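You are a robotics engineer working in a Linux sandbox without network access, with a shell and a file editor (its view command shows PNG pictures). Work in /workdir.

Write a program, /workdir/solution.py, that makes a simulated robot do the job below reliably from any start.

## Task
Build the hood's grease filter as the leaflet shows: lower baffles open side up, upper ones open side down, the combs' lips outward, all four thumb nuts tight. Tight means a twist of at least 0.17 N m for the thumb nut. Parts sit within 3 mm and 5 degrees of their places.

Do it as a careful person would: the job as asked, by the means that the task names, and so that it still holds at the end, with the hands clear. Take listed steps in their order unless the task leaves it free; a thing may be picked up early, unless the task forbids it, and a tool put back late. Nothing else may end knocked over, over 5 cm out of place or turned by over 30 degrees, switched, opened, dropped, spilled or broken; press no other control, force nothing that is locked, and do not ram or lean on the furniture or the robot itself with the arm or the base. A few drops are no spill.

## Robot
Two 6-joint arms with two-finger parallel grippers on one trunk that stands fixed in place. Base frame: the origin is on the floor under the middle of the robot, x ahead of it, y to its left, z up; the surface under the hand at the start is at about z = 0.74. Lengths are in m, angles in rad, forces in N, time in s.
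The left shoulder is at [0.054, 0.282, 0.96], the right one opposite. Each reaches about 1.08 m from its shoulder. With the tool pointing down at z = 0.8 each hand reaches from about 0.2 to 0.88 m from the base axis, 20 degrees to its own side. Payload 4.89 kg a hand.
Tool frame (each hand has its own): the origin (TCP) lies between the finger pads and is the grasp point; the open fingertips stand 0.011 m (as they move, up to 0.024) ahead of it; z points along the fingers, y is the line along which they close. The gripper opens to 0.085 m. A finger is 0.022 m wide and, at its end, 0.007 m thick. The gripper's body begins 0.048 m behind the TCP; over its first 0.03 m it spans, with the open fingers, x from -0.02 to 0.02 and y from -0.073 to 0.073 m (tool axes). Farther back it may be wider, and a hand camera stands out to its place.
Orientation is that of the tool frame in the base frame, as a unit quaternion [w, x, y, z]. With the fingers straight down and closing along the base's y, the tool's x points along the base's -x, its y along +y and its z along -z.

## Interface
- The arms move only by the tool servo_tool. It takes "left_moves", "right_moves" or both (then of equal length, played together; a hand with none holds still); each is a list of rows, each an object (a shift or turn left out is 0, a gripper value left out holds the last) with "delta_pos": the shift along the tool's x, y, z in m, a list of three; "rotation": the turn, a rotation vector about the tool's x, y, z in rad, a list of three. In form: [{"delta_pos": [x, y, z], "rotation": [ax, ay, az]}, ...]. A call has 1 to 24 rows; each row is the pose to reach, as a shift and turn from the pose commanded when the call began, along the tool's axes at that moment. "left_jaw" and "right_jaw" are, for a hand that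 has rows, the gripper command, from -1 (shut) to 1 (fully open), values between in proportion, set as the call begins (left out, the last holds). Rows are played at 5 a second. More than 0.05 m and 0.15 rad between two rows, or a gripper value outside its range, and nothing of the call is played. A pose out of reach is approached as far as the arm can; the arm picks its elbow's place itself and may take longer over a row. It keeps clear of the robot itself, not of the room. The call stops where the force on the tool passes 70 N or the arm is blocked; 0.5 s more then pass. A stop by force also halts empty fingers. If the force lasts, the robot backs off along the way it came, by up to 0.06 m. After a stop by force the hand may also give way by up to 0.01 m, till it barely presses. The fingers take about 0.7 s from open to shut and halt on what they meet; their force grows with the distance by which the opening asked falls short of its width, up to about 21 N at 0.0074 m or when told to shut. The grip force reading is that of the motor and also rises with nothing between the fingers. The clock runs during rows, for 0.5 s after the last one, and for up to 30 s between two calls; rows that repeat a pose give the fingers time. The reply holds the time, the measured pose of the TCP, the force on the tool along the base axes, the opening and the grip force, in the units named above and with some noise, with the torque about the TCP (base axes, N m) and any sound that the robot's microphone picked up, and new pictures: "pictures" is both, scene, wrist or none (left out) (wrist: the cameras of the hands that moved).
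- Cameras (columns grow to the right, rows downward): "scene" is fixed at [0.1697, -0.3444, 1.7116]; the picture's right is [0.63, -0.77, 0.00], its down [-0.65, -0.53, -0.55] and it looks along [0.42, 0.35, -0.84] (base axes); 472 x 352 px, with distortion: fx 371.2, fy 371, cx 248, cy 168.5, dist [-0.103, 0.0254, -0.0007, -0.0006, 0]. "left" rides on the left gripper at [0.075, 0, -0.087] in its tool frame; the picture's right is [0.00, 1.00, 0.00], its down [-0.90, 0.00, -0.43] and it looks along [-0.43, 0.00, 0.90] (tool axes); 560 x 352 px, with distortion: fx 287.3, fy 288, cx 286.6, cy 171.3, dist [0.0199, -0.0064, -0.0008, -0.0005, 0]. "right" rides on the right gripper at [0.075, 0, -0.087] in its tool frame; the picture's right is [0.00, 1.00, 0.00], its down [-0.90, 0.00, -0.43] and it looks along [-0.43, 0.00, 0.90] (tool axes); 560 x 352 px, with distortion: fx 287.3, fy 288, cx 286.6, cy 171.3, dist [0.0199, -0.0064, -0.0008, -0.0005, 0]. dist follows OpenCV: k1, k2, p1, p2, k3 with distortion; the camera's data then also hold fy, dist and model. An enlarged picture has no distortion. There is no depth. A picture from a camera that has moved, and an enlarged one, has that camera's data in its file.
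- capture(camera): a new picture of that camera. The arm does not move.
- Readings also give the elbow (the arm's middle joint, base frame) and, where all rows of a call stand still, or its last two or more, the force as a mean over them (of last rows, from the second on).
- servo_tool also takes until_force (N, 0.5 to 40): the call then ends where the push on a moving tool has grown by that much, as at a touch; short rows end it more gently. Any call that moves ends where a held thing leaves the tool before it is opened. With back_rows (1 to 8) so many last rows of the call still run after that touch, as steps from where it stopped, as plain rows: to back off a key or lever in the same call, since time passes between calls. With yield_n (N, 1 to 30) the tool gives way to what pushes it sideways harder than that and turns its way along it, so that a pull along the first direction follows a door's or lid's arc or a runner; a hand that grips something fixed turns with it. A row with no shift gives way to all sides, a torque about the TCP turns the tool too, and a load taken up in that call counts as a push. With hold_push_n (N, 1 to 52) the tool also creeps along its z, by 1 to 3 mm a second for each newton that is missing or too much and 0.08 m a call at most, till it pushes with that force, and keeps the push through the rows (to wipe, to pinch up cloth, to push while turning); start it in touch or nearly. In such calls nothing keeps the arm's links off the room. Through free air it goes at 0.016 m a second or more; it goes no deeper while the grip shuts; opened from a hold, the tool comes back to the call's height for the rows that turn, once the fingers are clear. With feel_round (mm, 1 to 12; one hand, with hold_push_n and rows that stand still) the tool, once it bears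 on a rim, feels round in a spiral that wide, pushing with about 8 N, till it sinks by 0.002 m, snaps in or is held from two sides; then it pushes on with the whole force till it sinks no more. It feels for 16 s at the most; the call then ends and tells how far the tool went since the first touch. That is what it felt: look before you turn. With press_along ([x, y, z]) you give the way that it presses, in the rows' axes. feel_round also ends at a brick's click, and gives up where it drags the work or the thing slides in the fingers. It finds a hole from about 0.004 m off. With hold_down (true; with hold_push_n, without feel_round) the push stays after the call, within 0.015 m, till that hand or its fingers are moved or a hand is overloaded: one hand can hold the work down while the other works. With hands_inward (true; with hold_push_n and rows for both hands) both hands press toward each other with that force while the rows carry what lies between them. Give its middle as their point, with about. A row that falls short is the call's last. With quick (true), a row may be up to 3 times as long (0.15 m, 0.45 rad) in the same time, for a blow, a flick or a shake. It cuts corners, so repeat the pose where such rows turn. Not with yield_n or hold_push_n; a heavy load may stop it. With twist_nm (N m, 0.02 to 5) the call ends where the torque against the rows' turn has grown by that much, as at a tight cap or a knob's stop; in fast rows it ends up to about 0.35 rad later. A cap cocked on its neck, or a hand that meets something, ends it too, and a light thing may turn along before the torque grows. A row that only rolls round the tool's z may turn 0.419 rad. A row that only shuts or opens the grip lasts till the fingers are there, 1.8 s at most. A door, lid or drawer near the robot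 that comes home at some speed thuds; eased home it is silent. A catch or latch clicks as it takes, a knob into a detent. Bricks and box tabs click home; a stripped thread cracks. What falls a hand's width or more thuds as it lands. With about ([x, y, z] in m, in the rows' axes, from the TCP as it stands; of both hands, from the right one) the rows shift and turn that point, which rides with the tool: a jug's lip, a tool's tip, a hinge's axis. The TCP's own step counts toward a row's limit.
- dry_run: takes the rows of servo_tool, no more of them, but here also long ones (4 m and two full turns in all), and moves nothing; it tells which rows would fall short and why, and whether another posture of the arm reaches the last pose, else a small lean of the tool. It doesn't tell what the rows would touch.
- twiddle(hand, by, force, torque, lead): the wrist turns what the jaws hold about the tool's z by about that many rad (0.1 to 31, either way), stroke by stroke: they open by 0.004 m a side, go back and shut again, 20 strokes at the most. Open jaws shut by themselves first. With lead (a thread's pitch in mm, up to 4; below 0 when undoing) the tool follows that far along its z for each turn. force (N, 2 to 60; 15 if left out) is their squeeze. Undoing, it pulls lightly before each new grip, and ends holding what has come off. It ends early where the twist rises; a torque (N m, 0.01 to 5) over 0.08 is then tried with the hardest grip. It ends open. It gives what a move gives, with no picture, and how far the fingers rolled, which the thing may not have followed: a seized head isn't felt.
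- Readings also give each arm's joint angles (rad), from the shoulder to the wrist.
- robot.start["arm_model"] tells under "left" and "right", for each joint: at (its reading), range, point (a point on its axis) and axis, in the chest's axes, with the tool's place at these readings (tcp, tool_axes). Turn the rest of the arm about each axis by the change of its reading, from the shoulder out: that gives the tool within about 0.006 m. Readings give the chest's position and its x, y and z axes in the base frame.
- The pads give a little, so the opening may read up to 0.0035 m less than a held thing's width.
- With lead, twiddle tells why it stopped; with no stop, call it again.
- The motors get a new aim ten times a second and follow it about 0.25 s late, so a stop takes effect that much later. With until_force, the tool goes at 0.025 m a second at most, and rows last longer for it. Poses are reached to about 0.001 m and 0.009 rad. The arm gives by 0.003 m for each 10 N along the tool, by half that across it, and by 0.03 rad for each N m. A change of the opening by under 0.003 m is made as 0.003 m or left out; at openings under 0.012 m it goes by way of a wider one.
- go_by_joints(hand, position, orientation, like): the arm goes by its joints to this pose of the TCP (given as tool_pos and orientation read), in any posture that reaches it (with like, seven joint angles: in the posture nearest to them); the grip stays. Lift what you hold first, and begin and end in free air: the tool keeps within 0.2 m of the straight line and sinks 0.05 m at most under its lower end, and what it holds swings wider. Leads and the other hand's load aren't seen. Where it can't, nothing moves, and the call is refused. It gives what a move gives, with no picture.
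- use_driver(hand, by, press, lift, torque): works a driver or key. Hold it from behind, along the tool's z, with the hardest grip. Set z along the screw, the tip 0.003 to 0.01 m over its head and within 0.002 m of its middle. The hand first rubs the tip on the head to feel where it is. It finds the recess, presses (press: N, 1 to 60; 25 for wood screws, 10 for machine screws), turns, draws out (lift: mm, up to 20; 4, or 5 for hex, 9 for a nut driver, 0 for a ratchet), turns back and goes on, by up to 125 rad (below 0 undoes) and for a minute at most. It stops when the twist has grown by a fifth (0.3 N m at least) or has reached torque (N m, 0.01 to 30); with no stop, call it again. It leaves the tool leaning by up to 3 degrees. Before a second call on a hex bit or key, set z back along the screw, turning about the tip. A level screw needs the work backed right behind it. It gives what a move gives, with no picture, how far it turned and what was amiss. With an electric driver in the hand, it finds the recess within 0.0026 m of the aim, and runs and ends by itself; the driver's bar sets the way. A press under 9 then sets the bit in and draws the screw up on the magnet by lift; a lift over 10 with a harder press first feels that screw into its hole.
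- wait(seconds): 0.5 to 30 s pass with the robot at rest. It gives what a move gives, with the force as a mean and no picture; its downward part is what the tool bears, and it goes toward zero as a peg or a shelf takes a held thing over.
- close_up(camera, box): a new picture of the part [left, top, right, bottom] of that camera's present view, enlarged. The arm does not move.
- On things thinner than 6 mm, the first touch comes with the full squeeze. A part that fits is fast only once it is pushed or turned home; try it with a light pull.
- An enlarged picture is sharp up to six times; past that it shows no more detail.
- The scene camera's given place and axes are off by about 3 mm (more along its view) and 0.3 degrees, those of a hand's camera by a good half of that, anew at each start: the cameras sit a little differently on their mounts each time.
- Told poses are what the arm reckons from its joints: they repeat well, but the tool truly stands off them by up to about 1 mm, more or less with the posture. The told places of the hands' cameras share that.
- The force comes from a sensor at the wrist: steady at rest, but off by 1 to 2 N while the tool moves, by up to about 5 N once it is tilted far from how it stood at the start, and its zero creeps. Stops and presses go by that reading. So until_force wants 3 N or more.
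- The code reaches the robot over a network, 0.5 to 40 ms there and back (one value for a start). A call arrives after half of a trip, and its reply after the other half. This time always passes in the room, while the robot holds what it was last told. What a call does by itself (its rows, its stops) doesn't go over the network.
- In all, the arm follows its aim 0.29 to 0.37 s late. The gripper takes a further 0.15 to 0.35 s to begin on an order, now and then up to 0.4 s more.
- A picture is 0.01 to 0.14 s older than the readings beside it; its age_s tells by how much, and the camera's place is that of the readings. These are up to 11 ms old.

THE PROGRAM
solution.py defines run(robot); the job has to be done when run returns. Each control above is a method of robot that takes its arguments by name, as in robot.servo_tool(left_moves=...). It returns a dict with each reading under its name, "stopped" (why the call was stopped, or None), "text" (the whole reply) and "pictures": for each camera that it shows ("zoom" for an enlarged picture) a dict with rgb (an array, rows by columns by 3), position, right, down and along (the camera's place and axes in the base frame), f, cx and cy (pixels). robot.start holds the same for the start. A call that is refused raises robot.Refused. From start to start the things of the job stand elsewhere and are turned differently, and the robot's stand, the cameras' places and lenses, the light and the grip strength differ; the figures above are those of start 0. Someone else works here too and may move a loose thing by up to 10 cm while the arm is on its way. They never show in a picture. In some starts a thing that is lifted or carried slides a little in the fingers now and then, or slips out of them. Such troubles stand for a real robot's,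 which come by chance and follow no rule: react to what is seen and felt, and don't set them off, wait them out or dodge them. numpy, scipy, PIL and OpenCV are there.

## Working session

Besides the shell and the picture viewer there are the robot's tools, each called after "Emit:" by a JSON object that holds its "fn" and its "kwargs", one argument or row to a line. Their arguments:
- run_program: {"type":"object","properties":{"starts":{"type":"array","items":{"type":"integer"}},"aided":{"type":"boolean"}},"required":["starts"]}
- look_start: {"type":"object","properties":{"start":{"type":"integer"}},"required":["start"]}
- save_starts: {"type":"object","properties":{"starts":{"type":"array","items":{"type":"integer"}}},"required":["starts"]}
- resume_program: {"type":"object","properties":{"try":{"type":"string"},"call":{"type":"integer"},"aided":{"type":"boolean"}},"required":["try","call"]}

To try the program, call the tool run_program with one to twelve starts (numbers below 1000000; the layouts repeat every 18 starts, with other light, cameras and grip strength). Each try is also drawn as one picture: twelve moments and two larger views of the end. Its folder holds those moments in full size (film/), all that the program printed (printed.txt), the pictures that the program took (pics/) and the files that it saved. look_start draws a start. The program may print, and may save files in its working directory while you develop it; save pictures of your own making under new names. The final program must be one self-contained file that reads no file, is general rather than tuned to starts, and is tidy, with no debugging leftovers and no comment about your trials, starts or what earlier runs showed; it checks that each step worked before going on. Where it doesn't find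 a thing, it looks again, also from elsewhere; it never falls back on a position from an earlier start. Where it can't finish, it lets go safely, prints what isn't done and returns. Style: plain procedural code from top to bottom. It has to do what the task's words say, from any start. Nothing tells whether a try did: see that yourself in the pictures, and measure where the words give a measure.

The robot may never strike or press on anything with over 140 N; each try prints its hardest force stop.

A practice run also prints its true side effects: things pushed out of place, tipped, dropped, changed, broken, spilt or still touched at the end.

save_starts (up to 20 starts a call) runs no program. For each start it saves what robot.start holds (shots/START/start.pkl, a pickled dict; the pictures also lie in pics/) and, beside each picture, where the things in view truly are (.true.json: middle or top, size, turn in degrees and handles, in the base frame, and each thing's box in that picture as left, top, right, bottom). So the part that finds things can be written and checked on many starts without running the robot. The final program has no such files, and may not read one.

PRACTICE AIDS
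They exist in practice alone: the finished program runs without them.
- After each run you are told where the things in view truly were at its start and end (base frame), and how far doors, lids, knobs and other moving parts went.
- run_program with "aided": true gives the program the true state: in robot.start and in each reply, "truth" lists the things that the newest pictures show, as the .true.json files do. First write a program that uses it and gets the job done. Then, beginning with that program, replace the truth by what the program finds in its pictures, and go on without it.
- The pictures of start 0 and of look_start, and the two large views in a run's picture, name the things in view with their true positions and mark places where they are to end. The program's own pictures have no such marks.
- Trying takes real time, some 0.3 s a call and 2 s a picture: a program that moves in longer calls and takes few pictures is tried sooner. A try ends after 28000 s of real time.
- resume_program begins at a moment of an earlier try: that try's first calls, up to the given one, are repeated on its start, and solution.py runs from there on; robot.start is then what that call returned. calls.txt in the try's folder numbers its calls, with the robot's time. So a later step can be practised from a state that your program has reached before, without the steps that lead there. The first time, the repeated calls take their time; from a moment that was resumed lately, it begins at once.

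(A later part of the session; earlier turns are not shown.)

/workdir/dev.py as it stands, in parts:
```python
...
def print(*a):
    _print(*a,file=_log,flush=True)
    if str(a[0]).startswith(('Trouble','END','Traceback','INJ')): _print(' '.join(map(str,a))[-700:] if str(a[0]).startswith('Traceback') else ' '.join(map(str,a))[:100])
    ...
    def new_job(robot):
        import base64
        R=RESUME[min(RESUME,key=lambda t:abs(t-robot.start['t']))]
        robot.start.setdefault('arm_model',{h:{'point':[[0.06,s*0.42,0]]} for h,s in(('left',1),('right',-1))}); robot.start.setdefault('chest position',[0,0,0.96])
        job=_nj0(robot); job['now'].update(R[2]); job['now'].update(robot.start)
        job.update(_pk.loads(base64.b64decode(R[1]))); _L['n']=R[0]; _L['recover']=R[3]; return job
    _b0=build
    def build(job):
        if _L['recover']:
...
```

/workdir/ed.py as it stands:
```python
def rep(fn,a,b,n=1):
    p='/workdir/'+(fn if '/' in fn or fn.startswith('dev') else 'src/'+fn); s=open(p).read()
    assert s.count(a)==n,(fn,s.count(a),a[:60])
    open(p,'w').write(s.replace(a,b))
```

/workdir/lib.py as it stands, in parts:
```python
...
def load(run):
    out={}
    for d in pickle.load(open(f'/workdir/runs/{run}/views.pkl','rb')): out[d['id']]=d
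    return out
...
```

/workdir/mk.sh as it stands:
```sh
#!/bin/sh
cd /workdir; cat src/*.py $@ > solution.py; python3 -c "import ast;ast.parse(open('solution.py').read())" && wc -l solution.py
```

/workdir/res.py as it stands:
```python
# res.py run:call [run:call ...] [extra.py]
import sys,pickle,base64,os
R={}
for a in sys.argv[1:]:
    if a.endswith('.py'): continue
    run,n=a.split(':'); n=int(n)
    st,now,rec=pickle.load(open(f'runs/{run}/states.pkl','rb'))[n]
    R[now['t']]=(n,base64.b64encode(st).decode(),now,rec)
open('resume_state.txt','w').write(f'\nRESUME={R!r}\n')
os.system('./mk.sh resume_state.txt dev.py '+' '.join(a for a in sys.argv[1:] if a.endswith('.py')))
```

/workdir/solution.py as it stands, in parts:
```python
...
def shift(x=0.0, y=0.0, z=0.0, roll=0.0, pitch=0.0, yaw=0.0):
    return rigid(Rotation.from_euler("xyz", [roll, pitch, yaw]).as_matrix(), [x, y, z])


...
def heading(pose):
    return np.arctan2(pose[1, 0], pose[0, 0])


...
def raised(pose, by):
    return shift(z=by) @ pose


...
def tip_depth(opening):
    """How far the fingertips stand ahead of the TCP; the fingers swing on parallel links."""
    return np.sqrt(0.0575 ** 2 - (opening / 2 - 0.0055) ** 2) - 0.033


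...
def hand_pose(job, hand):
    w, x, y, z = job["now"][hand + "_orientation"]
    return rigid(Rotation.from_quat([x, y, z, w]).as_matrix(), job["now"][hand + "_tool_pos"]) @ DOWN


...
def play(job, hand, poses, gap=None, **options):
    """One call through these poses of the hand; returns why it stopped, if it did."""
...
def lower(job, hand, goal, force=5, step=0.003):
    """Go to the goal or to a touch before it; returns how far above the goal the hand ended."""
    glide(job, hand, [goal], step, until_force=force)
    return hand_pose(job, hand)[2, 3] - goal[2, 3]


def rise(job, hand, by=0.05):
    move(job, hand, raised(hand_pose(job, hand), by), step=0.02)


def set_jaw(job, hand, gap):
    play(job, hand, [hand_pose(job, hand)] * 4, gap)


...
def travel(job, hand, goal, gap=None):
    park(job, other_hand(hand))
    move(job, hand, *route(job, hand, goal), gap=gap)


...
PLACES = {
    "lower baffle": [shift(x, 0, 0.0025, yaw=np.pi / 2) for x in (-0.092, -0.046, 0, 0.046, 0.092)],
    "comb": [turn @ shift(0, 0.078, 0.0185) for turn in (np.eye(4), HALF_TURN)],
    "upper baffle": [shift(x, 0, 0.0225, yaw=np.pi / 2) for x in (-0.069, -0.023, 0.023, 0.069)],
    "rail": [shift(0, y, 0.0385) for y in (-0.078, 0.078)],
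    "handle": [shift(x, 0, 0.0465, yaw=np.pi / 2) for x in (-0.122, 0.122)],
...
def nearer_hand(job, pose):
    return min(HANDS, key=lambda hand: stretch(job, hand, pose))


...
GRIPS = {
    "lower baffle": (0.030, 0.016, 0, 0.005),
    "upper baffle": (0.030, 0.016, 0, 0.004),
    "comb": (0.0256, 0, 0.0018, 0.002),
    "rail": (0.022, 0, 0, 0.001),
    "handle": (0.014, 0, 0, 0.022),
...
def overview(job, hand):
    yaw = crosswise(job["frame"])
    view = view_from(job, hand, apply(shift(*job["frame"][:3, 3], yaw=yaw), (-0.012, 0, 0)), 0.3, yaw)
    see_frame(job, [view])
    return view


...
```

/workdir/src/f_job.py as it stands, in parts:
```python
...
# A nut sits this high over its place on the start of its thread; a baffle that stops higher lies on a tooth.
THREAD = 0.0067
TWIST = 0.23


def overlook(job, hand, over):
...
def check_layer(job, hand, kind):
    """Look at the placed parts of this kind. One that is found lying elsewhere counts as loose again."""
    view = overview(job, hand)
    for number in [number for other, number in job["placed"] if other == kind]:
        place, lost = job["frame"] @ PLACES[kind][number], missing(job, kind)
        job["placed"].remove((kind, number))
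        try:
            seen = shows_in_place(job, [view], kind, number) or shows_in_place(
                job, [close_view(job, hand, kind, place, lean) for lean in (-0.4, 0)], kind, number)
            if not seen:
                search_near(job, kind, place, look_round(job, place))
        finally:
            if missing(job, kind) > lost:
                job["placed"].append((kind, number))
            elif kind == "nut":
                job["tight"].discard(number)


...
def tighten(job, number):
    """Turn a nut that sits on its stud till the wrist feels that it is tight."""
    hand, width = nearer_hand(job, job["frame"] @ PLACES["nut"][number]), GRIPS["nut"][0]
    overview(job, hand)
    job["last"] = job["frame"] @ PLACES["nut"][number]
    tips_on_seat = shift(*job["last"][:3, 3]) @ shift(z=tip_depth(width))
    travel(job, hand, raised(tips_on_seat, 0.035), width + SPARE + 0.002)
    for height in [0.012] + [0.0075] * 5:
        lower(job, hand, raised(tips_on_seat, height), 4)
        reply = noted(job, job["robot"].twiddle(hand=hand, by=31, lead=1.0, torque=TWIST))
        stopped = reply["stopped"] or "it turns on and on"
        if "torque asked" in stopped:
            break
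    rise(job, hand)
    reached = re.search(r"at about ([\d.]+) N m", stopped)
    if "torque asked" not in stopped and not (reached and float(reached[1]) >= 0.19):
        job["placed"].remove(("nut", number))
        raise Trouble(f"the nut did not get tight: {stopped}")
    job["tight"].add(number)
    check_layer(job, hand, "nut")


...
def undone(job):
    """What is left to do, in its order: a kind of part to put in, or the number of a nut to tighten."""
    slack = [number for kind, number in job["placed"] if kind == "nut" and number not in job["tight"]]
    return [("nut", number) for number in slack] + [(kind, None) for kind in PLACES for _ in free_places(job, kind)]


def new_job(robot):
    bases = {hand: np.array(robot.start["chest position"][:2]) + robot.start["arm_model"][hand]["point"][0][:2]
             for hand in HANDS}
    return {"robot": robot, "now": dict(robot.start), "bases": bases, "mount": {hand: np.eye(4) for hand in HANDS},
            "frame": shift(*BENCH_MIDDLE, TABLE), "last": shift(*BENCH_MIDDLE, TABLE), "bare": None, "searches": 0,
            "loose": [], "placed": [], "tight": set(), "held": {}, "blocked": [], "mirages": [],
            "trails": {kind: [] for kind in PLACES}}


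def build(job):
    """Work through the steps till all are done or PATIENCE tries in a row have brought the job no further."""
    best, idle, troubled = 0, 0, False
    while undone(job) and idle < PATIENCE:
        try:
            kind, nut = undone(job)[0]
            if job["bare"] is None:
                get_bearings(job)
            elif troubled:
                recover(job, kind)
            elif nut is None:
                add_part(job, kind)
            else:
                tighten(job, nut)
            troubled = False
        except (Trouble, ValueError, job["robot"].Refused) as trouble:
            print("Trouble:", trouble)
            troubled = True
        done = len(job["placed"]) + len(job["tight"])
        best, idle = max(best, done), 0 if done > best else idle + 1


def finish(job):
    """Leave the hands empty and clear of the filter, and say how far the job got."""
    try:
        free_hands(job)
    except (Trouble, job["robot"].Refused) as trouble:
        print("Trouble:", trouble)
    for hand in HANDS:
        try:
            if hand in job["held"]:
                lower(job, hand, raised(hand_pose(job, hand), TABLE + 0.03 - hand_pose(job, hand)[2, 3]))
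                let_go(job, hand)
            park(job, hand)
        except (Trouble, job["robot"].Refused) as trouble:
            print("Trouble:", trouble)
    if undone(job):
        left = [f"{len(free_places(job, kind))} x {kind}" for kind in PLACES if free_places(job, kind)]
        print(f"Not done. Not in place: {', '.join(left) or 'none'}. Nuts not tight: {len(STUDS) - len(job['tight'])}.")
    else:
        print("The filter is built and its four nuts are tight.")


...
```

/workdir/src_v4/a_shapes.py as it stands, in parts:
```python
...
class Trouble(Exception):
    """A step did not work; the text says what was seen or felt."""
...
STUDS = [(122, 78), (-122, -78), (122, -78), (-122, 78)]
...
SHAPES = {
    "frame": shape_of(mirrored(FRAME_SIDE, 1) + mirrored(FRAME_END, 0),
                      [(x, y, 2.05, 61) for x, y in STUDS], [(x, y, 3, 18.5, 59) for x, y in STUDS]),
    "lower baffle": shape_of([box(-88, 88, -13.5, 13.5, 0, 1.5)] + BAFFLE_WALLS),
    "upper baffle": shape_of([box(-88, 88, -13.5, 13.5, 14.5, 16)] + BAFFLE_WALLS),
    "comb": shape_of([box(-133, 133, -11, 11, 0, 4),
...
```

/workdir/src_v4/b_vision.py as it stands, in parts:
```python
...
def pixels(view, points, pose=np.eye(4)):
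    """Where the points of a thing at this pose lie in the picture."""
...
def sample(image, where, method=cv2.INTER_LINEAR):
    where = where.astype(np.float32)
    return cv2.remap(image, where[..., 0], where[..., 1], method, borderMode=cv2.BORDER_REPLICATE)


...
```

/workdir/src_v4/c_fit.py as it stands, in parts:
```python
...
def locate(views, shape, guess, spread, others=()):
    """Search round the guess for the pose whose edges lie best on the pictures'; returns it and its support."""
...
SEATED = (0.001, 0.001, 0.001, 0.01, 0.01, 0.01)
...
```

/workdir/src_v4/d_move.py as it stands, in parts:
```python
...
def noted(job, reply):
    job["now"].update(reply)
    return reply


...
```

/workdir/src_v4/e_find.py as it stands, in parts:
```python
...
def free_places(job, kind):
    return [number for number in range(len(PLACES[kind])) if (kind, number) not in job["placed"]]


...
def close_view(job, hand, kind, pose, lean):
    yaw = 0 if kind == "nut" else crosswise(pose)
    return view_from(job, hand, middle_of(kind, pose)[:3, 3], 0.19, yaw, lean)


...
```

View /workdir/pics/ver_a.png

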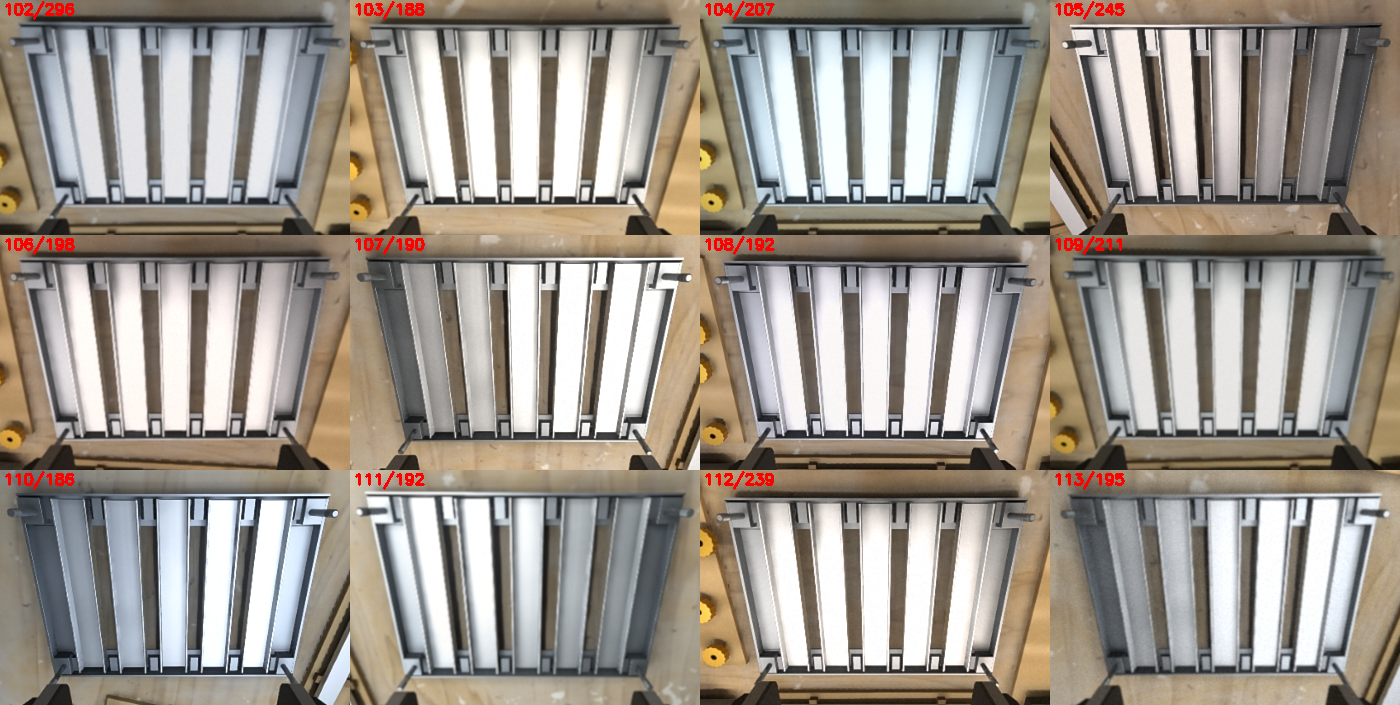

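View /workdir/pics/ver_c.png

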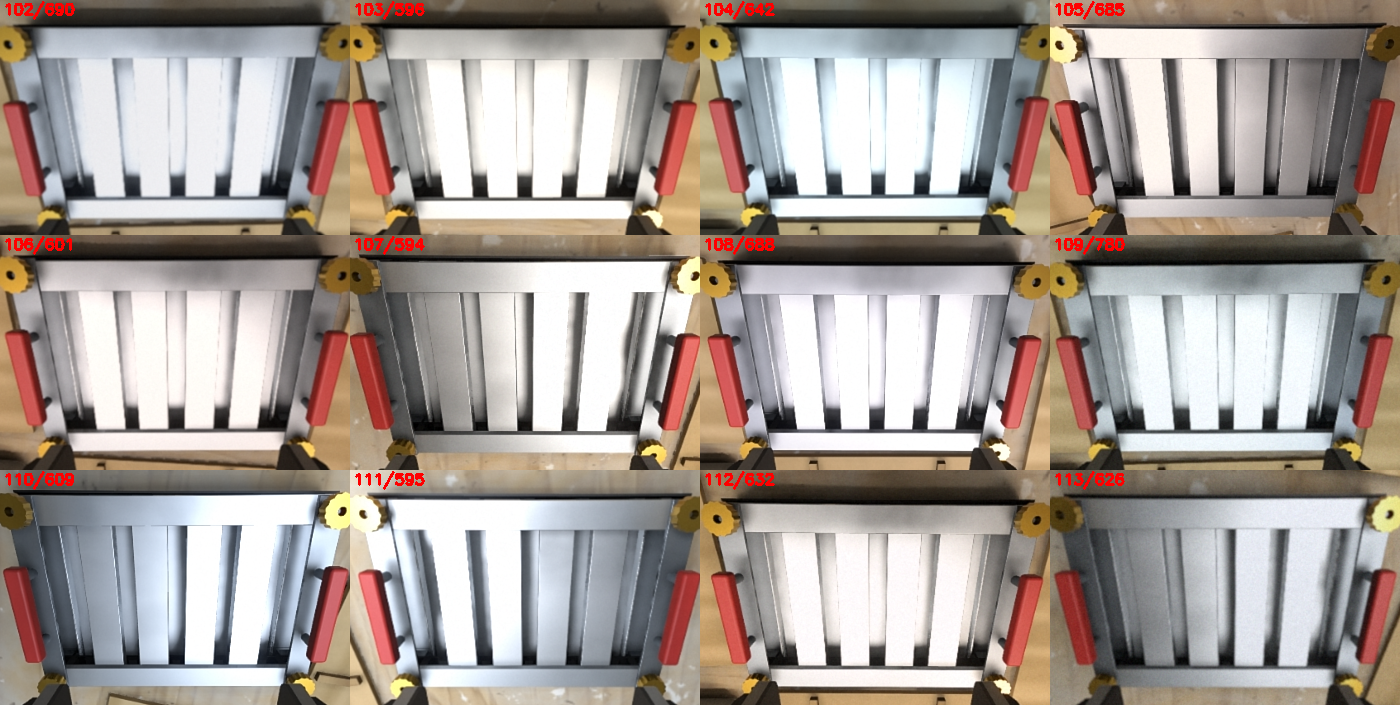

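```bash
cd /workdir; cp solution.py final_v4.py; cat > chk.py <<'E'

def build(job):
    for number in range(4):
        hand, width = nearer_hand(job, job["frame"] @ PLACES["nut"][number]), GRIPS["nut"][0]
        overview(job, hand)
        tips = shift(*(job["frame"] @ PLACES["nut"][number])[:3, 3]) @ shift(z=tip_depth(width))
        travel(job, hand, raised(tips, 0.035), width + 0.01)
        lower(job, hand, raised(tips, 0.0075), 4)
        set_jaw(job, hand, 0)
        p0 = hand_pose(job, hand); t0 = job['now'][hand+'_ft_torque'][2]; out=[]
        for k in range(1, 9):
            play(job, hand, [p0 @ shift(yaw=-0.012*k)]*3)
            tq=job['now'][hand+'_ft_torque'][2]-t0
            out.append('%.1fdeg:%.2f'%(np.degrees(heading(inv(p0)@hand_pose(job,hand))),tq))
            if abs(tq)>0.2: break
        _print('nut',number,' '.join(out))
        set_jaw(job, hand, width+0.01); rise(job, hand)
E
grep "^== .* end" runs/030_start21/log.txt; python3 res.py 030_start21:613 chk.py
python3 - <<'E'
import json,glob,os,numpy as np
for s in (112,105,102):
    fs=sorted(glob.glob(f'/workdir/runs/032_start{s}/pics/*.json'),key=lambda f:int(os.path.basename(f).split('_')[0]))
    out=[]
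    for f in fs:
        n=int(os.path.basename(f).split('_')[0]); d=json.load(open(f))
        if 40<n<300 and 'scene' not in f: out.append('%d%s:%.2f,%.2f,%.2f'%(n,os.path.basename(f).split('_')[1][0],*d['position']))
    lr=[i for i,o in enumerate(out) if o.endswith('1.08')]
    first=[i for i in lr if i-1 not in lr]
    print(s); [print('   ',' '.join(out[max(0,i-5):i+1])) for i in first]
E
```

```text
== #613 t1764  end 19
1566 solution.py
112
    98l:0.57,0.03,0.94 109l:0.57,0.08,1.04 112l:0.62,0.25,0.94 114l:0.63,0.34,0.95 120l:0.54,0.39,0.90 126l:0.59,0.06,1.08
    177l:0.55,0.08,0.94 179l:0.57,0.12,0.94 187l:0.57,0.08,1.04 189l:0.62,0.47,0.94 191l:0.65,0.56,0.95 200l:0.57,0.08,1.08
105
    99l:0.62,0.03,0.94 111l:0.53,0.06,1.04 113l:0.61,0.31,0.94 115l:0.61,0.40,0.95 121l:0.52,0.45,0.90 127l:0.48,0.13,1.08
    181l:0.53,0.05,0.94 192l:0.53,0.06,1.04 194l:0.45,0.57,0.94 196l:0.53,0.62,0.95 202l:0.53,0.72,0.90 207l:0.47,0.14,1.08
102
    48r:0.45,0.13,1.00 50r:0.64,0.13,1.00 53r:0.60,0.07,1.00 57l:0.59,0.19,0.94 60l:0.62,0.28,0.95 70l:0.54,0.12,1.08
    79l:0.70,0.25,1.08 81l:0.70,0.41,1.08 84l:0.59,0.19,0.95 86l:0.61,0.28,0.95 92l:0.54,0.35,0.90 98l:0.52,0.13,1.08
    175l:0.49,0.13,0.94 177l:0.51,0.09,0.94 188l:0.52,0.13,1.04 190l:0.61,0.36,0.95 192l:0.61,0.46,0.95 200l:0.55,0.12,1.08
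    209l:0.67,0.44,1.08 211l:0.67,0.60,1.08 213l:0.52,0.13,1.04 215l:0.61,0.56,0.94 217l:0.62,0.47,0.95 226l:0.53,0.12,1.08
```

Emit:
{"fn": "resume_program", "kwargs": {
  "try": "030_start21",
  "call": 613
}}

```text
start 21: the program ran to its end; ended at 1885 s after 58 calls; force stops 0; side effects: none; picture: runs/033_start21/film.png
truly, at the start (base frame, m): grease filter frame middle [0.58, 0.084, 0.771], turned -8.0 degrees; baffle middle [0.577, 0.599, 0.748], turned 130.0 degrees; baffle middle [0.665, 0.456, 0.756], turned -90.0 degrees; baffle middle [0.648, 0.393, 0.756], turned 84.0 degrees; baffle middle [0.665, 0.336, 0.756], turned -90.0 degrees; baffle middle [0.639, 0.268, 0.756], turned 85.0 degrees; baffle middle [0.665, -0.167, 0.756], turned 90.0 degrees; baffle middle [0.665, -0.229, 0.756], turned 90.0 degrees; baffle middle [0.665, -0.291, 0.756], turned 90.0 degrees; baffle middle [0.665, -0.353, 0.756], turned 90.0 degrees; spacer comb middle [0.798, 0.396, 0.766], turned 90.0 degrees; clamp rail middle [0.807, 0.081, 0.76], turned -90.0 degrees; filter handle middle [0.665, -0.412, 0.767], turned 0.0 degrees; spacer comb middle [0.86, 0.396, 0.766], turned -90.0 degrees; clamp rail middle [0.863, 0.081, 0.76], turned -90.0 degrees; filter handle middle [0.557, -0.469, 0.766], turned -175.0 degrees
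truly, at the end (base frame, m): grease filter frame middle [0.579, 0.083, 0.771], turned -8.0 degrees; baffle middle [0.625, 0.076, 0.751], turned 172.0 degrees; baffle middle [0.578, 0.083, 0.751], turned -8.0 degrees; baffle middle [0.671, 0.069, 0.751], turned 172.0 degrees; baffle middle [0.533, 0.089, 0.751], turned -8.0 degrees; baffle middle [0.487, 0.096, 0.751], turned 172.0 degrees; baffle middle [0.509, 0.094, 0.771], turned 172.0 degrees; baffle middle [0.555, 0.086, 0.771], turned 172.0 degrees; baffle middle [0.6, 0.08, 0.771], turned 172.0 degrees; baffle middle [0.647, 0.074, 0.771], turned 172.0 degrees; spacer comb middle [0.59, 0.163, 0.769], turned -8.0 degrees; clamp rail middle [0.568, 0.006, 0.784], turned 172.0 degrees; filter handle middle [0.458, 0.102, 0.807], turned 81.0 degrees; spacer comb middle [0.567, 0.005, 0.769], turned 172.0 degrees; clamp rail middle [0.591, 0.161, 0.784], turned 172.0 degrees; filter handle middle [0.699, 0.066, 0.807], turned -98.0 degrees
nut 0 -0.5deg:0.20 -1.4deg:0.16 -2.3deg:0.17 -2.7deg:0.13 -3.6deg:0.06 -3.9deg:0.13 -4.8deg:0.12 -5.7deg:0.01
nut 1 -0.6deg:0.20 -1.3deg:0.14 -2.1deg:0.19 -2.7deg:0.17 -3.6deg:0.03 -4.1deg:0.16 -4.8deg:0.16 -5.5deg:0.12
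nut 2 -0.5deg:0.07 -1.5deg:0.10 -1.8deg:0.11 -2.6deg:0.14 -3.4deg:0.15 -4.4deg:0.18 -4.8deg:0.23
nut 3 -0.8deg:0.07 -1.3deg:0.23
END calls 671 placed 19 tight 4 t 1885 real 75
```

```bash
cd /workdir; cat > chk.py <<'E'

def nut_turn(job, hand, place):
    close_view(job, hand, "nut", place, 0)
    r = job["robot"].capture(camera=hand)
    T = r["truth"]
    T = [t for t in (T if isinstance(T, list) else sum(T.values(), [])) if 'nut' in str(t)]
    def mid(t): return np.array(t.get('middle') or t.get('top'))
    t = min(T, key=lambda t: norm(mid(t)[:2] - place[:2, 3]))
    return {k: v for k, v in t.items() if k == 'middle' or 'turn' in k}

def build(job):
    for number in range(4):
        place = job["frame"] @ PLACES["nut"][number]
        hand, width = nearer_hand(job, place), GRIPS["nut"][0]
        _print('nut', number, nut_turn(job, hand, place))
        for torque in (0.17, 0.23, 0.30):
            overview(job, hand)
            tips = shift(*(job["frame"] @ PLACES["nut"][number])[:3, 3]) @ shift(z=tip_depth(width))
            travel(job, hand, raised(tips, 0.035), width + 0.01)
            lower(job, hand, raised(tips, 0.0075), 4)
            r = noted(job, job["robot"].twiddle(hand=hand, by=3, lead=1.0, torque=torque))
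            rise(job, hand)
            _print('   ', torque, r.get('fingers rolled'), (r['stopped'] or '')[-40:], nut_turn(job, hand, place))
E
python3 res.py 030_start21:613 chk.py
```

```text
1572 solution.py
```

Emit:
{"fn": "resume_program", "kwargs": {
  "try": "030_start21",
  "call": 613,
  "aided": true
}}

```text
start 21: the program ran to its end; ended at 1768 s after 3 calls; force stops 0; side effects: none; picture: runs/034_start21/film.png
truly, at the start (base frame, m): grease filter frame middle [0.58, 0.084, 0.771], turned -8.0 degrees; baffle middle [0.577, 0.599, 0.748], turned 130.0 degrees; baffle middle [0.665, 0.456, 0.756], turned -90.0 degrees; baffle middle [0.648, 0.393, 0.756], turned 84.0 degrees; baffle middle [0.665, 0.336, 0.756], turned -90.0 degrees; baffle middle [0.639, 0.268, 0.756], turned 85.0 degrees; baffle middle [0.665, -0.167, 0.756], turned 90.0 degrees; baffle middle [0.665, -0.229, 0.756], turned 90.0 degrees; baffle middle [0.665, -0.291, 0.756], turned 90.0 degrees; baffle middle [0.665, -0.353, 0.756], turned 90.0 degrees; spacer comb middle [0.798, 0.396, 0.766], turned 90.0 degrees; clamp rail middle [0.807, 0.081, 0.76], turned -90.0 degrees; filter handle middle [0.665, -0.412, 0.767], turned 0.0 degrees; spacer comb middle [0.86, 0.396, 0.766], turned -90.0 degrees; clamp rail middle [0.863, 0.081, 0.76], turned -90.0 degrees; filter handle middle [0.557, -0.469, 0.766], turned -175.0 degrees
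truly, at the end (base frame, m): grease filter frame middle [0.579, 0.084, 0.771], turned -8.0 degrees; baffle middle [0.625, 0.076, 0.751], turned 172.0 degrees; baffle middle [0.578, 0.084, 0.751], turned -8.0 degrees; baffle middle [0.671, 0.07, 0.751], turned 172.0 degrees; baffle middle [0.533, 0.09, 0.751], turned -8.0 degrees; baffle middle [0.487, 0.096, 0.751], turned 172.0 degrees; baffle middle [0.509, 0.094, 0.771], turned 172.0 degrees; baffle middle [0.555, 0.087, 0.771], turned 172.0 degrees; baffle middle [0.6, 0.08, 0.771], turned 172.0 degrees; baffle middle [0.647, 0.074, 0.771], turned 172.0 degrees; spacer comb middle [0.59, 0.163, 0.769], turned -8.0 degrees; clamp rail middle [0.568, 0.007, 0.784], turned 172.0 degrees; filter handle middle [0.458, 0.102, 0.807], turned 82.0 degrees; spacer comb middle [0.567, 0.005, 0.769], turned 172.0 degrees; clamp rail middle [0.591, 0.161, 0.784], turned 172.0 degrees; filter handle middle [0.699, 0.067, 0.807], turned -98.0 degrees
Traceback (most recent call last):
  File "solution.py", line 1542, in run
    try: _run(robot)
         ~~~~^^^^^^^
  File "solution.py", line 1446, in run
    build(job)
    ~~~~~^^^^^
  File "solution.py", line 1564, in build
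    _print('nut', number, nut_turn(job, hand, place))
                          ~~~~~~~~^^^^^^^^^^^^^^^^^^
  File "solution.py", line 1557, in nut_turn
    t = min(T, key=lambda t: norm(mid(t)[:2] - place[:2, 3]))
ValueError: min() iterable argument is empty

END calls 615 placed 19 tight 4 t 1768 real 2
```

```bash
cd /workdir; python3 - <<'E'
s=open('chk.py').read()
a=s.index('def nut_turn'); b=s.index('def build')
s=s[:a]+'''def nut_turn(job, hand, place):
    v = close_view(job, hand, "nut", place, -0.15)
    pose = locate([v], SHAPES["nut"], shift(*place[:3, 3]), SEATED)[0]
    t = np.linspace(0, 2*np.pi, 360, endpoint=False)
    ring = np.array([np.c_[r*np.cos(t), r*np.sin(t), np.full(360, 0.016)] for r in (0.011, 0.0115, 0.012)])
    tone = sample(v["tone"], pixels(v, ring, shift(*pose[:3, 3]))).mean(0)
    F = np.fft.fft(tone[:, 0] - tone[:, 2]); n = 8 + np.abs(F[8:25]).argmax()
    return 'teeth %d angle %.1f z %.1f' % (n, -np.degrees(np.angle(F[n])) / n, (pose[2, 3] - place[2, 3]) * 1000)

'''+s[b:]
open('chk.py','w').write(s)
E
python3 res.py 030_start21:613 chk.py
```

```text
1572 solution.py
```

Emit:
{"fn": "resume_program", "kwargs": {
  "try": "030_start21",
  "call": 613
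}}

```text
start 21: the program ran to its end; ended at 2147 s after 110 calls; force stops 0; side effects: none; picture: runs/035_start21/film.png
truly, at the start (base frame, m): grease filter frame middle [0.58, 0.084, 0.771], turned -8.0 degrees; baffle middle [0.577, 0.599, 0.748], turned 130.0 degrees; baffle middle [0.665, 0.456, 0.756], turned -90.0 degrees; baffle middle [0.648, 0.393, 0.756], turned 84.0 degrees; baffle middle [0.665, 0.336, 0.756], turned -90.0 degrees; baffle middle [0.639, 0.268, 0.756], turned 85.0 degrees; baffle middle [0.665, -0.167, 0.756], turned 90.0 degrees; baffle middle [0.665, -0.229, 0.756], turned 90.0 degrees; baffle middle [0.665, -0.291, 0.756], turned 90.0 degrees; baffle middle [0.665, -0.353, 0.756], turned 90.0 degrees; spacer comb middle [0.798, 0.396, 0.766], turned 90.0 degrees; clamp rail middle [0.807, 0.081, 0.76], turned -90.0 degrees; filter handle middle [0.665, -0.412, 0.767], turned 0.0 degrees; spacer comb middle [0.86, 0.396, 0.766], turned -90.0 degrees; clamp rail middle [0.863, 0.081, 0.76], turned -90.0 degrees; filter handle middle [0.557, -0.469, 0.766], turned -175.0 degrees
truly, at the end (base frame, m): grease filter frame middle [0.579, 0.083, 0.771], turned -8.0 degrees; baffle middle [0.625, 0.075, 0.751], turned 172.0 degrees; baffle middle [0.578, 0.082, 0.751], turned -8.0 degrees; baffle middle [0.671, 0.069, 0.751], turned 172.0 degrees; baffle middle [0.533, 0.088, 0.751], turned -8.0 degrees; baffle middle [0.487, 0.095, 0.751], turned 172.0 degrees; baffle middle [0.509, 0.093, 0.771], turned 172.0 degrees; baffle middle [0.555, 0.086, 0.771], turned 172.0 degrees; baffle middle [0.6, 0.079, 0.771], turned 172.0 degrees; baffle middle [0.647, 0.073, 0.771], turned 172.0 degrees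; spacer comb middle [0.59, 0.162, 0.769], turned -8.0 degrees; clamp rail middle [0.568, 0.006, 0.784], turned 172.0 degrees; filter handle middle [0.458, 0.101, 0.807], turned 81.0 degrees; spacer comb middle [0.567, 0.004, 0.769], turned 172.0 degrees; clamp rail middle [0.591, 0.16, 0.784], turned 172.0 degrees; filter handle middle [0.699, 0.066, 0.807], turned -98.0 degrees
nut 0 teeth 14 angle 11.9 z 0.7
    0.17 0.279 t the wrist rose to the torque asked for teeth 14 angle 10.5 z 0.6
    0.23 0.279 t the wrist rose to the torque asked for teeth 14 angle 9.7 z 0.8
    0.3 0.332 t the wrist rose to the torque asked for teeth 14 angle 9.2 z 0.6
nut 1 teeth 13 angle -10.3 z 0.0
    0.17 0.0 t the wrist rose to the torque asked for teeth 13 angle 11.9 z 0.1
    0.23 0.0 t the wrist rose to the torque asked for teeth 13 angle 10.6 z 0.1
    0.3 0.0 t the wrist rose to the torque asked for teeth 13 angle 11.3 z 0.2
nut 2 teeth 14 angle -0.5 z 0.7
    0.17 0.0 t the wrist rose to the torque asked for teeth 14 angle -3.6 z 0.9
    0.23 0.0 t the wrist rose to the torque asked for teeth 14 angle -8.2 z 0.8
    0.3 0.14 t the wrist rose to the torque asked for teeth 14 angle -9.4 z 0.8
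nut 3 teeth 13 angle -10.8 z -0.0
    0.17 0.314 t the wrist rose to the torque asked for teeth 13 angle -13.7 z -0.2
    0.23 0.349 t the wrist rose to the torque asked for teeth 13 angle 13.5 z -0.1
    0.3 2.985  teeth 13 angle 12.2 z -0.1
END calls 723 placed 19 tight 4 t 2147 real 267
```

```bash
cd /workdir; python3 - <<'E'
s=open('chk.py').read()
b=s.index('def build')
s=s[:b].replace("n = 8 + np.abs(F[8:25]).argmax()","n = 14")+'''def build(job):
    for number in (2, 1):
        place = job["frame"] @ PLACES["nut"][number]
        hand, width = nearer_hand(job, place), GRIPS["nut"][0]
        _print('nut', number, nut_turn(job, hand, place))
        overview(job, hand)
        tips = shift(*(job["frame"] @ PLACES["nut"][number])[:3, 3]) @ shift(z=tip_depth(width))
        travel(job, hand, raised(tips, 0.035), width + 0.01)
        lower(job, hand, raised(tips, 0.0075), 4)
        noted(job, job["robot"].wait(seconds=1)); t0 = job['now'][hand+'_ft_torque'][2]
        set_jaw(job, hand, 0); p0 = hand_pose(job, hand)
        for seq in (np.arange(0, 49, 3), np.arange(45, -13, -3)):
            out = []
            for d in seq:
                play(job, hand, [p0 @ shift(yaw=np.radians(d))])
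                out.append('%.0f:%.2f' % (np.degrees(heading(inv(p0) @ hand_pose(job, hand))), job['now'][hand+'_ft_torque'][2] - t0))
            _print('  ', ' '.join(out))
        set_jaw(job, hand, width + 0.01); rise(job, hand)
        _print('   after', nut_turn(job, hand, place))
'''
open('chk.py','w').write(s)
E
python3 res.py 030_start21:613 chk.py; grep -n "rolled\|torque asked" runs/030_start21/log.txt; grep -c . runs/030_start21/log.txt
```

```text
1578 solution.py
301:   #472 t1039 STOP the twist at the wrist rose to the torque asked for 0.14
318:   #505 t1249 STOP the twist at the wrist rose to the torque asked for 18.029
360:   #572 t1534 STOP the twist at the wrist rose to the torque asked for 1.641
380:   #607 t1750 STOP the twist at the wrist rose to the torque asked for 0.314
388
```

Emit:
{"fn": "resume_program", "kwargs": {
  "try": "030_start21",
  "call": 613
}}

```text
start 21: the program ran to its end; ended at 1897 s after 102 calls; force stops 0; side effects: none; picture: runs/036_start21/film.png
truly, at the start (base frame, m): grease filter frame middle [0.58, 0.084, 0.771], turned -8.0 degrees; baffle middle [0.577, 0.599, 0.748], turned 130.0 degrees; baffle middle [0.665, 0.456, 0.756], turned -90.0 degrees; baffle middle [0.648, 0.393, 0.756], turned 84.0 degrees; baffle middle [0.665, 0.336, 0.756], turned -90.0 degrees; baffle middle [0.639, 0.268, 0.756], turned 85.0 degrees; baffle middle [0.665, -0.167, 0.756], turned 90.0 degrees; baffle middle [0.665, -0.229, 0.756], turned 90.0 degrees; baffle middle [0.665, -0.291, 0.756], turned 90.0 degrees; baffle middle [0.665, -0.353, 0.756], turned 90.0 degrees; spacer comb middle [0.798, 0.396, 0.766], turned 90.0 degrees; clamp rail middle [0.807, 0.081, 0.76], turned -90.0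 degrees; filter handle middle [0.665, -0.412, 0.767], turned 0.0 degrees; spacer comb middle [0.86, 0.396, 0.766], turned -90.0 degrees; clamp rail middle [0.863, 0.081, 0.76], turned -90.0 degrees; filter handle middle [0.557, -0.469, 0.766], turned -175.0 degrees
truly, at the end (base frame, m): grease filter frame middle [0.579, 0.084, 0.771], turned -8.0 degrees; baffle middle [0.625, 0.076, 0.751], turned 172.0 degrees; baffle middle [0.579, 0.083, 0.751], turned -8.0 degrees; baffle middle [0.671, 0.069, 0.751], turned 172.0 degrees; baffle middle [0.533, 0.089, 0.751], turned -8.0 degrees; baffle middle [0.488, 0.096, 0.751], turned 172.0 degrees; baffle middle [0.51, 0.094, 0.771], turned 172.0 degrees; baffle middle [0.555, 0.087, 0.771], turned 172.0 degrees; baffle middle [0.601, 0.08, 0.771], turned 172.0 degrees; baffle middle [0.647, 0.074, 0.771], turned 172.0 degrees; spacer comb middle [0.59, 0.163, 0.769], turned -8.0 degrees; clamp rail middle [0.568, 0.007, 0.784], turned 172.0 degrees; filter handle middle [0.459, 0.102, 0.807], turned 81.0 degrees; spacer comb middle [0.567, 0.005, 0.769], turned 172.0 degrees; clamp rail middle [0.591, 0.161, 0.784], turned 172.0 degrees; filter handle middle [0.7, 0.066, 0.807], turned -98.0 degrees
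nut 2 teeth 14 angle 0.1 z 0.8
   -0:-0.02 3:-0.16 6:-0.14 9:-0.10 12:-0.11 15:-0.06 18:-0.06 21:-0.07 24:-0.04 27:-0.05 30:-0.03 33:-0.03 36:-0.03 39:-0.02 42:-0.02 45:-0.02 48:-0.02
   46:0.04 42:0.04 39:0.04 36:0.05 33:0.05 30:0.04 27:0.05 24:0.10 21:0.11 18:0.09 15:0.08 12:0.08 9:0.12 6:0.15 3:0.18 0:0.20 -3:0.23 -6:0.26 -9:0.30 -12:0.35
   after teeth 14 angle -6.9 z 0.9
nut 1 teeth 14 angle 2.6 z 0.0
   0:0.06 2:-0.17 6:-0.22 9:-0.18 12:-0.12 15:-0.10 18:-0.08 21:-0.10 24:-0.05 27:-0.08 30:-0.06 33:-0.04 36:-0.04 39:-0.04 42:-0.01 45:-0.03 48:-0.03
   45:0.04 42:0.06 39:0.06 36:0.05 33:0.06 30:0.09 27:0.04 24:0.08 21:0.10 18:0.11 15:0.14 12:0.18 9:0.22 6:0.20 3:0.25 0:0.16 -3:0.28 -6:0.33 -9:0.31 -12:0.28
   after teeth 14 angle -0.7 z -0.0
END calls 715 placed 19 tight 4 t 1897 real 140
```

```bash
cd /workdir; grep -h "STOP" runs/*/log.txt | grep -i "twist\|N m\|stroke" | sed 's/.*STOP//; s/ [0-9.]*$//' | sort | uniq -c | sort -rn | head; grep -rh "at about" runs/*/printed.txt runs/*/log.txt | head -5 | cut -c1-260; python3 - <<'E'
s=open('chk.py').read()
b=s.index('def build')
s=s[:b]+'''def build(job):
    for number in range(4):
        place = job["frame"] @ PLACES["nut"][number]
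        hand, width = nearer_hand(job, place), GRIPS["nut"][0]
        out = [nut_turn(job, hand, place)[15:20]]
        for torque, by in ((0.23, 1.5), (0.3, 1.5), (1.0, 6)):
            overview(job, hand)
            tips = shift(*(job["frame"] @ PLACES["nut"][number])[:3, 3]) @ shift(z=tip_depth(width))
            travel(job, hand, raised(tips, 0.035), width + 0.01)
            lower(job, hand, raised(tips, 0.0075), 4)
            r = noted(job, job["robot"].twiddle(hand=hand, by=by, lead=1.0, torque=torque))
            rise(job, hand)
            out.append('| %s %s %s -> %s' % (torque, r.get('fingers rolled'), (r['stopped'] or '').replace('the twist at the wrist rose to the torque ','')[:110], nut_turn(job, hand, place)[15:20]))
        _print(number, *out)
'''
open('chk.py','w').write(s)
E
for s in 19 23 27; do grep "^== .* end" runs/030_start$s/log.txt; done; python3 res.py 030_start21:613 030_start19:667 030_start23:690 030_start27:656 chk.py
```

```text
    196  the twist at the wrist rose to the torque asked for
      1  it turns too hard, or the strokes slip, at about 0.21 N m
      1  it turns too hard, or the strokes slip, at about 0.17 N m
      1  it turns too hard, or the strokes slip, at about 0.16 N m
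Trouble: the nut did not get tight: it turns too hard, or the strokes slip, at about 0.21 N m
Trouble: the nut did not get tight: it turns too hard, or the strokes slip, at about 0.16 N m
Trouble: the nut did not get tight: it turns too hard, or the strokes slip, at about 0.17 N m
   #519 t1232 STOP it turns too hard, or the strokes slip, at about 0.21 N m
Trouble: the nut did not get tight: it turns too hard, or the strokes slip, at about 0.21 N m
== #667 t1870  end 19
== #690 t1921  end 19
== #656 t1813  end 19
1573 solution.py
```

Emit:
{"fn": "resume_program", "kwargs": {
  "try": "030_start21",
  "call": 613
}}

```text
start 21: the program ran to its end; ended at 2218 s after 110 calls; force stops 0; side effects: none; picture: runs/037_start21/film.png
truly, at the start (base frame, m): grease filter frame middle [0.58, 0.084, 0.771], turned -8.0 degrees; baffle middle [0.577, 0.599, 0.748], turned 130.0 degrees; baffle middle [0.665, 0.456, 0.756], turned -90.0 degrees; baffle middle [0.648, 0.393, 0.756], turned 84.0 degrees; baffle middle [0.665, 0.336, 0.756], turned -90.0 degrees; baffle middle [0.639, 0.268, 0.756], turned 85.0 degrees; baffle middle [0.665, -0.167, 0.756], turned 90.0 degrees; baffle middle [0.665, -0.229, 0.756], turned 90.0 degrees; baffle middle [0.665, -0.291, 0.756], turned 90.0 degrees; baffle middle [0.665, -0.353, 0.756], turned 90.0 degrees; spacer comb middle [0.798, 0.396, 0.766], turned 90.0 degrees; clamp rail middle [0.807, 0.081, 0.76], turned -90.0 degrees; filter handle middle [0.665, -0.412, 0.767], turned 0.0 degrees; spacer comb middle [0.86, 0.396, 0.766], turned -90.0 degrees; clamp rail middle [0.863, 0.081, 0.76], turned -90.0 degrees; filter handle middle [0.557, -0.469, 0.766], turned -175.0 degrees
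truly, at the end (base frame, m): grease filter frame middle [0.579, 0.083, 0.771], turned -8.0 degrees; baffle middle [0.625, 0.075, 0.751], turned 172.0 degrees; baffle middle [0.578, 0.083, 0.751], turned -8.0 degrees; baffle middle [0.671, 0.069, 0.751], turned 172.0 degrees; baffle middle [0.533, 0.089, 0.751], turned -8.0 degrees; baffle middle [0.487, 0.095, 0.751], turned 172.0 degrees; baffle middle [0.509, 0.093, 0.771], turned 172.0 degrees; baffle middle [0.555, 0.086, 0.771], turned 172.0 degrees; baffle middle [0.6, 0.079, 0.771], turned 172.0 degrees; baffle middle [0.647, 0.073, 0.771], turned 172.0 degrees; spacer comb middle [0.59, 0.162, 0.769], turned -8.0 degrees; clamp rail middle [0.568, 0.006, 0.784], turned 172.0 degrees; filter handle middle [0.458, 0.101, 0.807], turned 81.0 degrees; spacer comb middle [0.567, 0.004, 0.769], turned 172.0 degrees; clamp rail middle [0.591, 0.16, 0.784], turned 172.0 degrees; filter handle middle [0.699, 0.066, 0.807], turned -98.0 degrees
0 11.5  | 0.23 0.14 asked for -> 10.1  | 0.3 0.14 asked for -> 9.4 z | 1.0 3.334 it turns too hard, or the strokes slip, at about 0.50 N m -> 9.6 z
1 3.3 z | 0.23 0.0 asked for -> -0.4  | 0.3 0.698 asked for -> -2.1  | 1.0 6.004  -> -3.2 
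2 -0.6  | 0.23 0.0 asked for -> -6.2  | 0.3 0.122 asked for -> -9.2  | 1.0 6.004  -> -11.5
3 3.9 z | 0.23 0.332 asked for -> 1.9 z | 0.3 1.501  -> 0.6 z | 1.0 3.892 it turns too hard, or the strokes slip, at about 0.41 N m -> 1.2 z
END calls 723 placed 19 tight 4 t 2218 real 342
```

```bash
cd /workdir; grep "tighten" runs/030_start21/log.txt; cat > e.py <<'E'
from ed import rep
rep('f_job.py','''THREAD = 0.0067
TWIST = 0.23
''','''THREAD = 0.0067
# The twist that shows a nut to be home, and that of the last nip, which is about all that the fingers can give.
TWIST, NIP = 0.23, 0.35
''')
rep('f_job.py','''                job["tight"].discard(number)
''','''                job["tightened"][number] = 0
''')
rep('f_job.py','''    """Turn a nut that sits on its stud till the wrist feels that it is tight."""
''','''    """Turn a nut that sits on its stud till the wrist feels that it is tight, and then nip it up."""
''')
rep('f_job.py','''        if "torque asked" in stopped:
            break
    rise(job, hand)
''','''        if "torque asked" in stopped:
            break
    lower(job, hand, raised(tips_on_seat, 0.0075), 4)
    noted(job, job["robot"].twiddle(hand=hand, by=3, lead=1.0, torque=NIP))
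    rise(job, hand)
''')
rep('f_job.py','''        job["placed"].remove(("nut", number))
        raise Trouble(f"the nut did not get tight: {stopped}")
    job["tight"].add(number)
''','''        job["placed"].remove(("nut", number))
        job["tightened"][number] = 0
        raise Trouble(f"the nut did not get tight: {stopped}")
    job["tightened"][number] += 1
''')
rep('f_job.py','''    """What is left to do, in its order: a kind of part to put in, or the number of a nut to tighten."""
    slack = [number for kind, number in job["placed"] if kind == "nut" and number not in job["tight"]]
    return [("nut", number) for number in slack] + [(kind, None) for kind in PLACES for _ in free_places(job, kind)]
''','''    """What is left to do, in its order: a kind of part to put in, or the number of a nut to tighten.

    Each nut is tightened as it goes on and again at the end, since its neighbours take some of its load.
    """
    first, again = ([(kind, number) for kind, number in job["placed"]
                     if kind == "nut" and job["tightened"][number] == times] for times in (0, 1))
    return first + [(kind, None) for kind in PLACES for _ in free_places(job, kind)] + again
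''')
rep('f_job.py','''"placed": [], "tight": set(), "held"''','''"placed": [], "tightened": [0] * len(STUDS), "held"''')
rep('f_job.py','''len(job["placed"]) + len(job["tight"])''','''len(job["placed"]) + sum(job["tightened"])''')
rep('f_job.py','''        print(f"Not done. Not in place: {', '.join(left) or 'none'}. Nuts not tight: {len(STUDS) - len(job['tight'])}.")
''','''        slack = sum(times < 2 for times in job["tightened"])
        print(f"Not done. Not in place: {', '.join(left) or 'none'}. Nuts not known to be tight: {slack}.")
''')
s=open('dev.py').read()
s=s.replace("len(job['tight'])","job['tightened']").replace("_L['recover']=R[3]; return job","_L['recover']=R[3]\n        if 'tight' in job: job['tightened']=[int(n in job['tight']) for n in range(4)]; del job['tight']\n        return job")
open('dev.py','w').write(s)
E
python3 e.py; cat > chk.py <<'E'

_b1=build
def build(job):
    _b1(job)
    if undone(job): return
    res=[]
    for kind,number in job['placed'][-4:]:
        place = job["frame"] @ PLACES["nut"][number]
        hand, width = nearer_hand(job, place), GRIPS["nut"][0]
        overview(job, hand)
        tips = shift(*(job["frame"] @ PLACES["nut"][number])[:3, 3]) @ shift(z=tip_depth(width))
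        travel(job, hand, raised(tips, 0.035), width + 0.01)
        lower(job, hand, raised(tips, 0.0075), 4)
        noted(job, job["robot"].wait(seconds=1)); t0 = job['now'][hand+'_ft_torque'][2]
        set_jaw(job, hand, 0); p0 = hand_pose(job, hand); C=[]
        for d in (2,4,6,9,12,9,6,4,2,0,-2):
            play(job, hand, [p0 @ shift(yaw=np.radians(d))])
            C.append((np.degrees(heading(inv(p0) @ hand_pose(job, hand))), job['now'][hand+'_ft_torque'][2] - t0))
        print('  curve',number,' '.join('%.0f:%.2f'%c for c in C))
        C=np.array(C); res.append('%d: undo %.2f redo %.2f'%(number,-C[:3,1].min(),C[-3:,1].mean()))
        set_jaw(job, hand, width + 0.01); rise(job, hand)
    _print('MEASURED',' | '.join(res))
E
python3 res.py 030_start21:613 030_start19:667 030_start23:690 030_start27:656 chk.py; awk 'length>120{print FILENAME": "FNR": "length}' src/*.py
```

```text
== #463 t871  tighten 0 16
== #497 t1083  tighten 3 17
== #562 t1361  tighten 2 18
== #597 t1578  tighten 1 19
1582 solution.py
```

Emit:
{"fn": "resume_program", "kwargs": {
  "try": "030_start21",
  "call": 613
}}

```text
start 21: the program ran to its end; ended at 2115 s after 124 calls; force stops 0; side effects: none; picture: runs/038_start21/film.png
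truly, at the start (base frame, m): grease filter frame middle [0.58, 0.084, 0.771], turned -8.0 degrees; baffle middle [0.577, 0.599, 0.748], turned 130.0 degrees; baffle middle [0.665, 0.456, 0.756], turned -90.0 degrees; baffle middle [0.648, 0.393, 0.756], turned 84.0 degrees; baffle middle [0.665, 0.336, 0.756], turned -90.0 degrees; baffle middle [0.639, 0.268, 0.756], turned 85.0 degrees; baffle middle [0.665, -0.167, 0.756], turned 90.0 degrees; baffle middle [0.665, -0.229, 0.756], turned 90.0 degrees; baffle middle [0.665, -0.291, 0.756], turned 90.0 degrees; baffle middle [0.665, -0.353, 0.756], turned 90.0 degrees; spacer comb middle [0.798, 0.396, 0.766], turned 90.0 degrees; clamp rail middle [0.807, 0.081, 0.76], turned -90.0 degrees; filter handle middle [0.665, -0.412, 0.767], turned 0.0 degrees; spacer comb middle [0.86, 0.396, 0.766], turned -90.0 degrees; clamp rail middle [0.863, 0.081, 0.76], turned -90.0 degrees; filter handle middle [0.557, -0.469, 0.766], turned -175.0 degrees
truly, at the end (base frame, m): grease filter frame middle [0.579, 0.083, 0.771], turned -8.0 degrees; baffle middle [0.625, 0.076, 0.751], turned 172.0 degrees; baffle middle [0.578, 0.083, 0.751], turned -8.0 degrees; baffle middle [0.671, 0.069, 0.751], turned 172.0 degrees; baffle middle [0.533, 0.089, 0.751], turned -8.0 degrees; baffle middle [0.487, 0.096, 0.751], turned 172.0 degrees; baffle middle [0.509, 0.094, 0.771], turned 172.0 degrees; baffle middle [0.555, 0.087, 0.771], turned 172.0 degrees; baffle middle [0.6, 0.08, 0.771], turned 172.0 degrees; baffle middle [0.647, 0.074, 0.771], turned 172.0 degrees; spacer comb middle [0.59, 0.163, 0.769], turned -8.0 degrees; clamp rail middle [0.567, 0.007, 0.784], turned 172.0 degrees; filter handle middle [0.458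, 0.102, 0.807], turned 81.0 degrees; spacer comb middle [0.566, 0.005, 0.769], turned 171.0 degrees; clamp rail middle [0.591, 0.161, 0.784], turned 172.0 degrees; filter handle middle [0.699, 0.066, 0.807], turned -99.0 degrees
MEASURED 0: undo 0.10 redo 0.17 | 3: undo 0.10 redo 0.24 | 2: undo 0.22 redo 0.07 | 1: undo 0.24 redo 0.26
END calls 737 placed 19 tight [2, 2, 2, 2] t 2115 real 252
```

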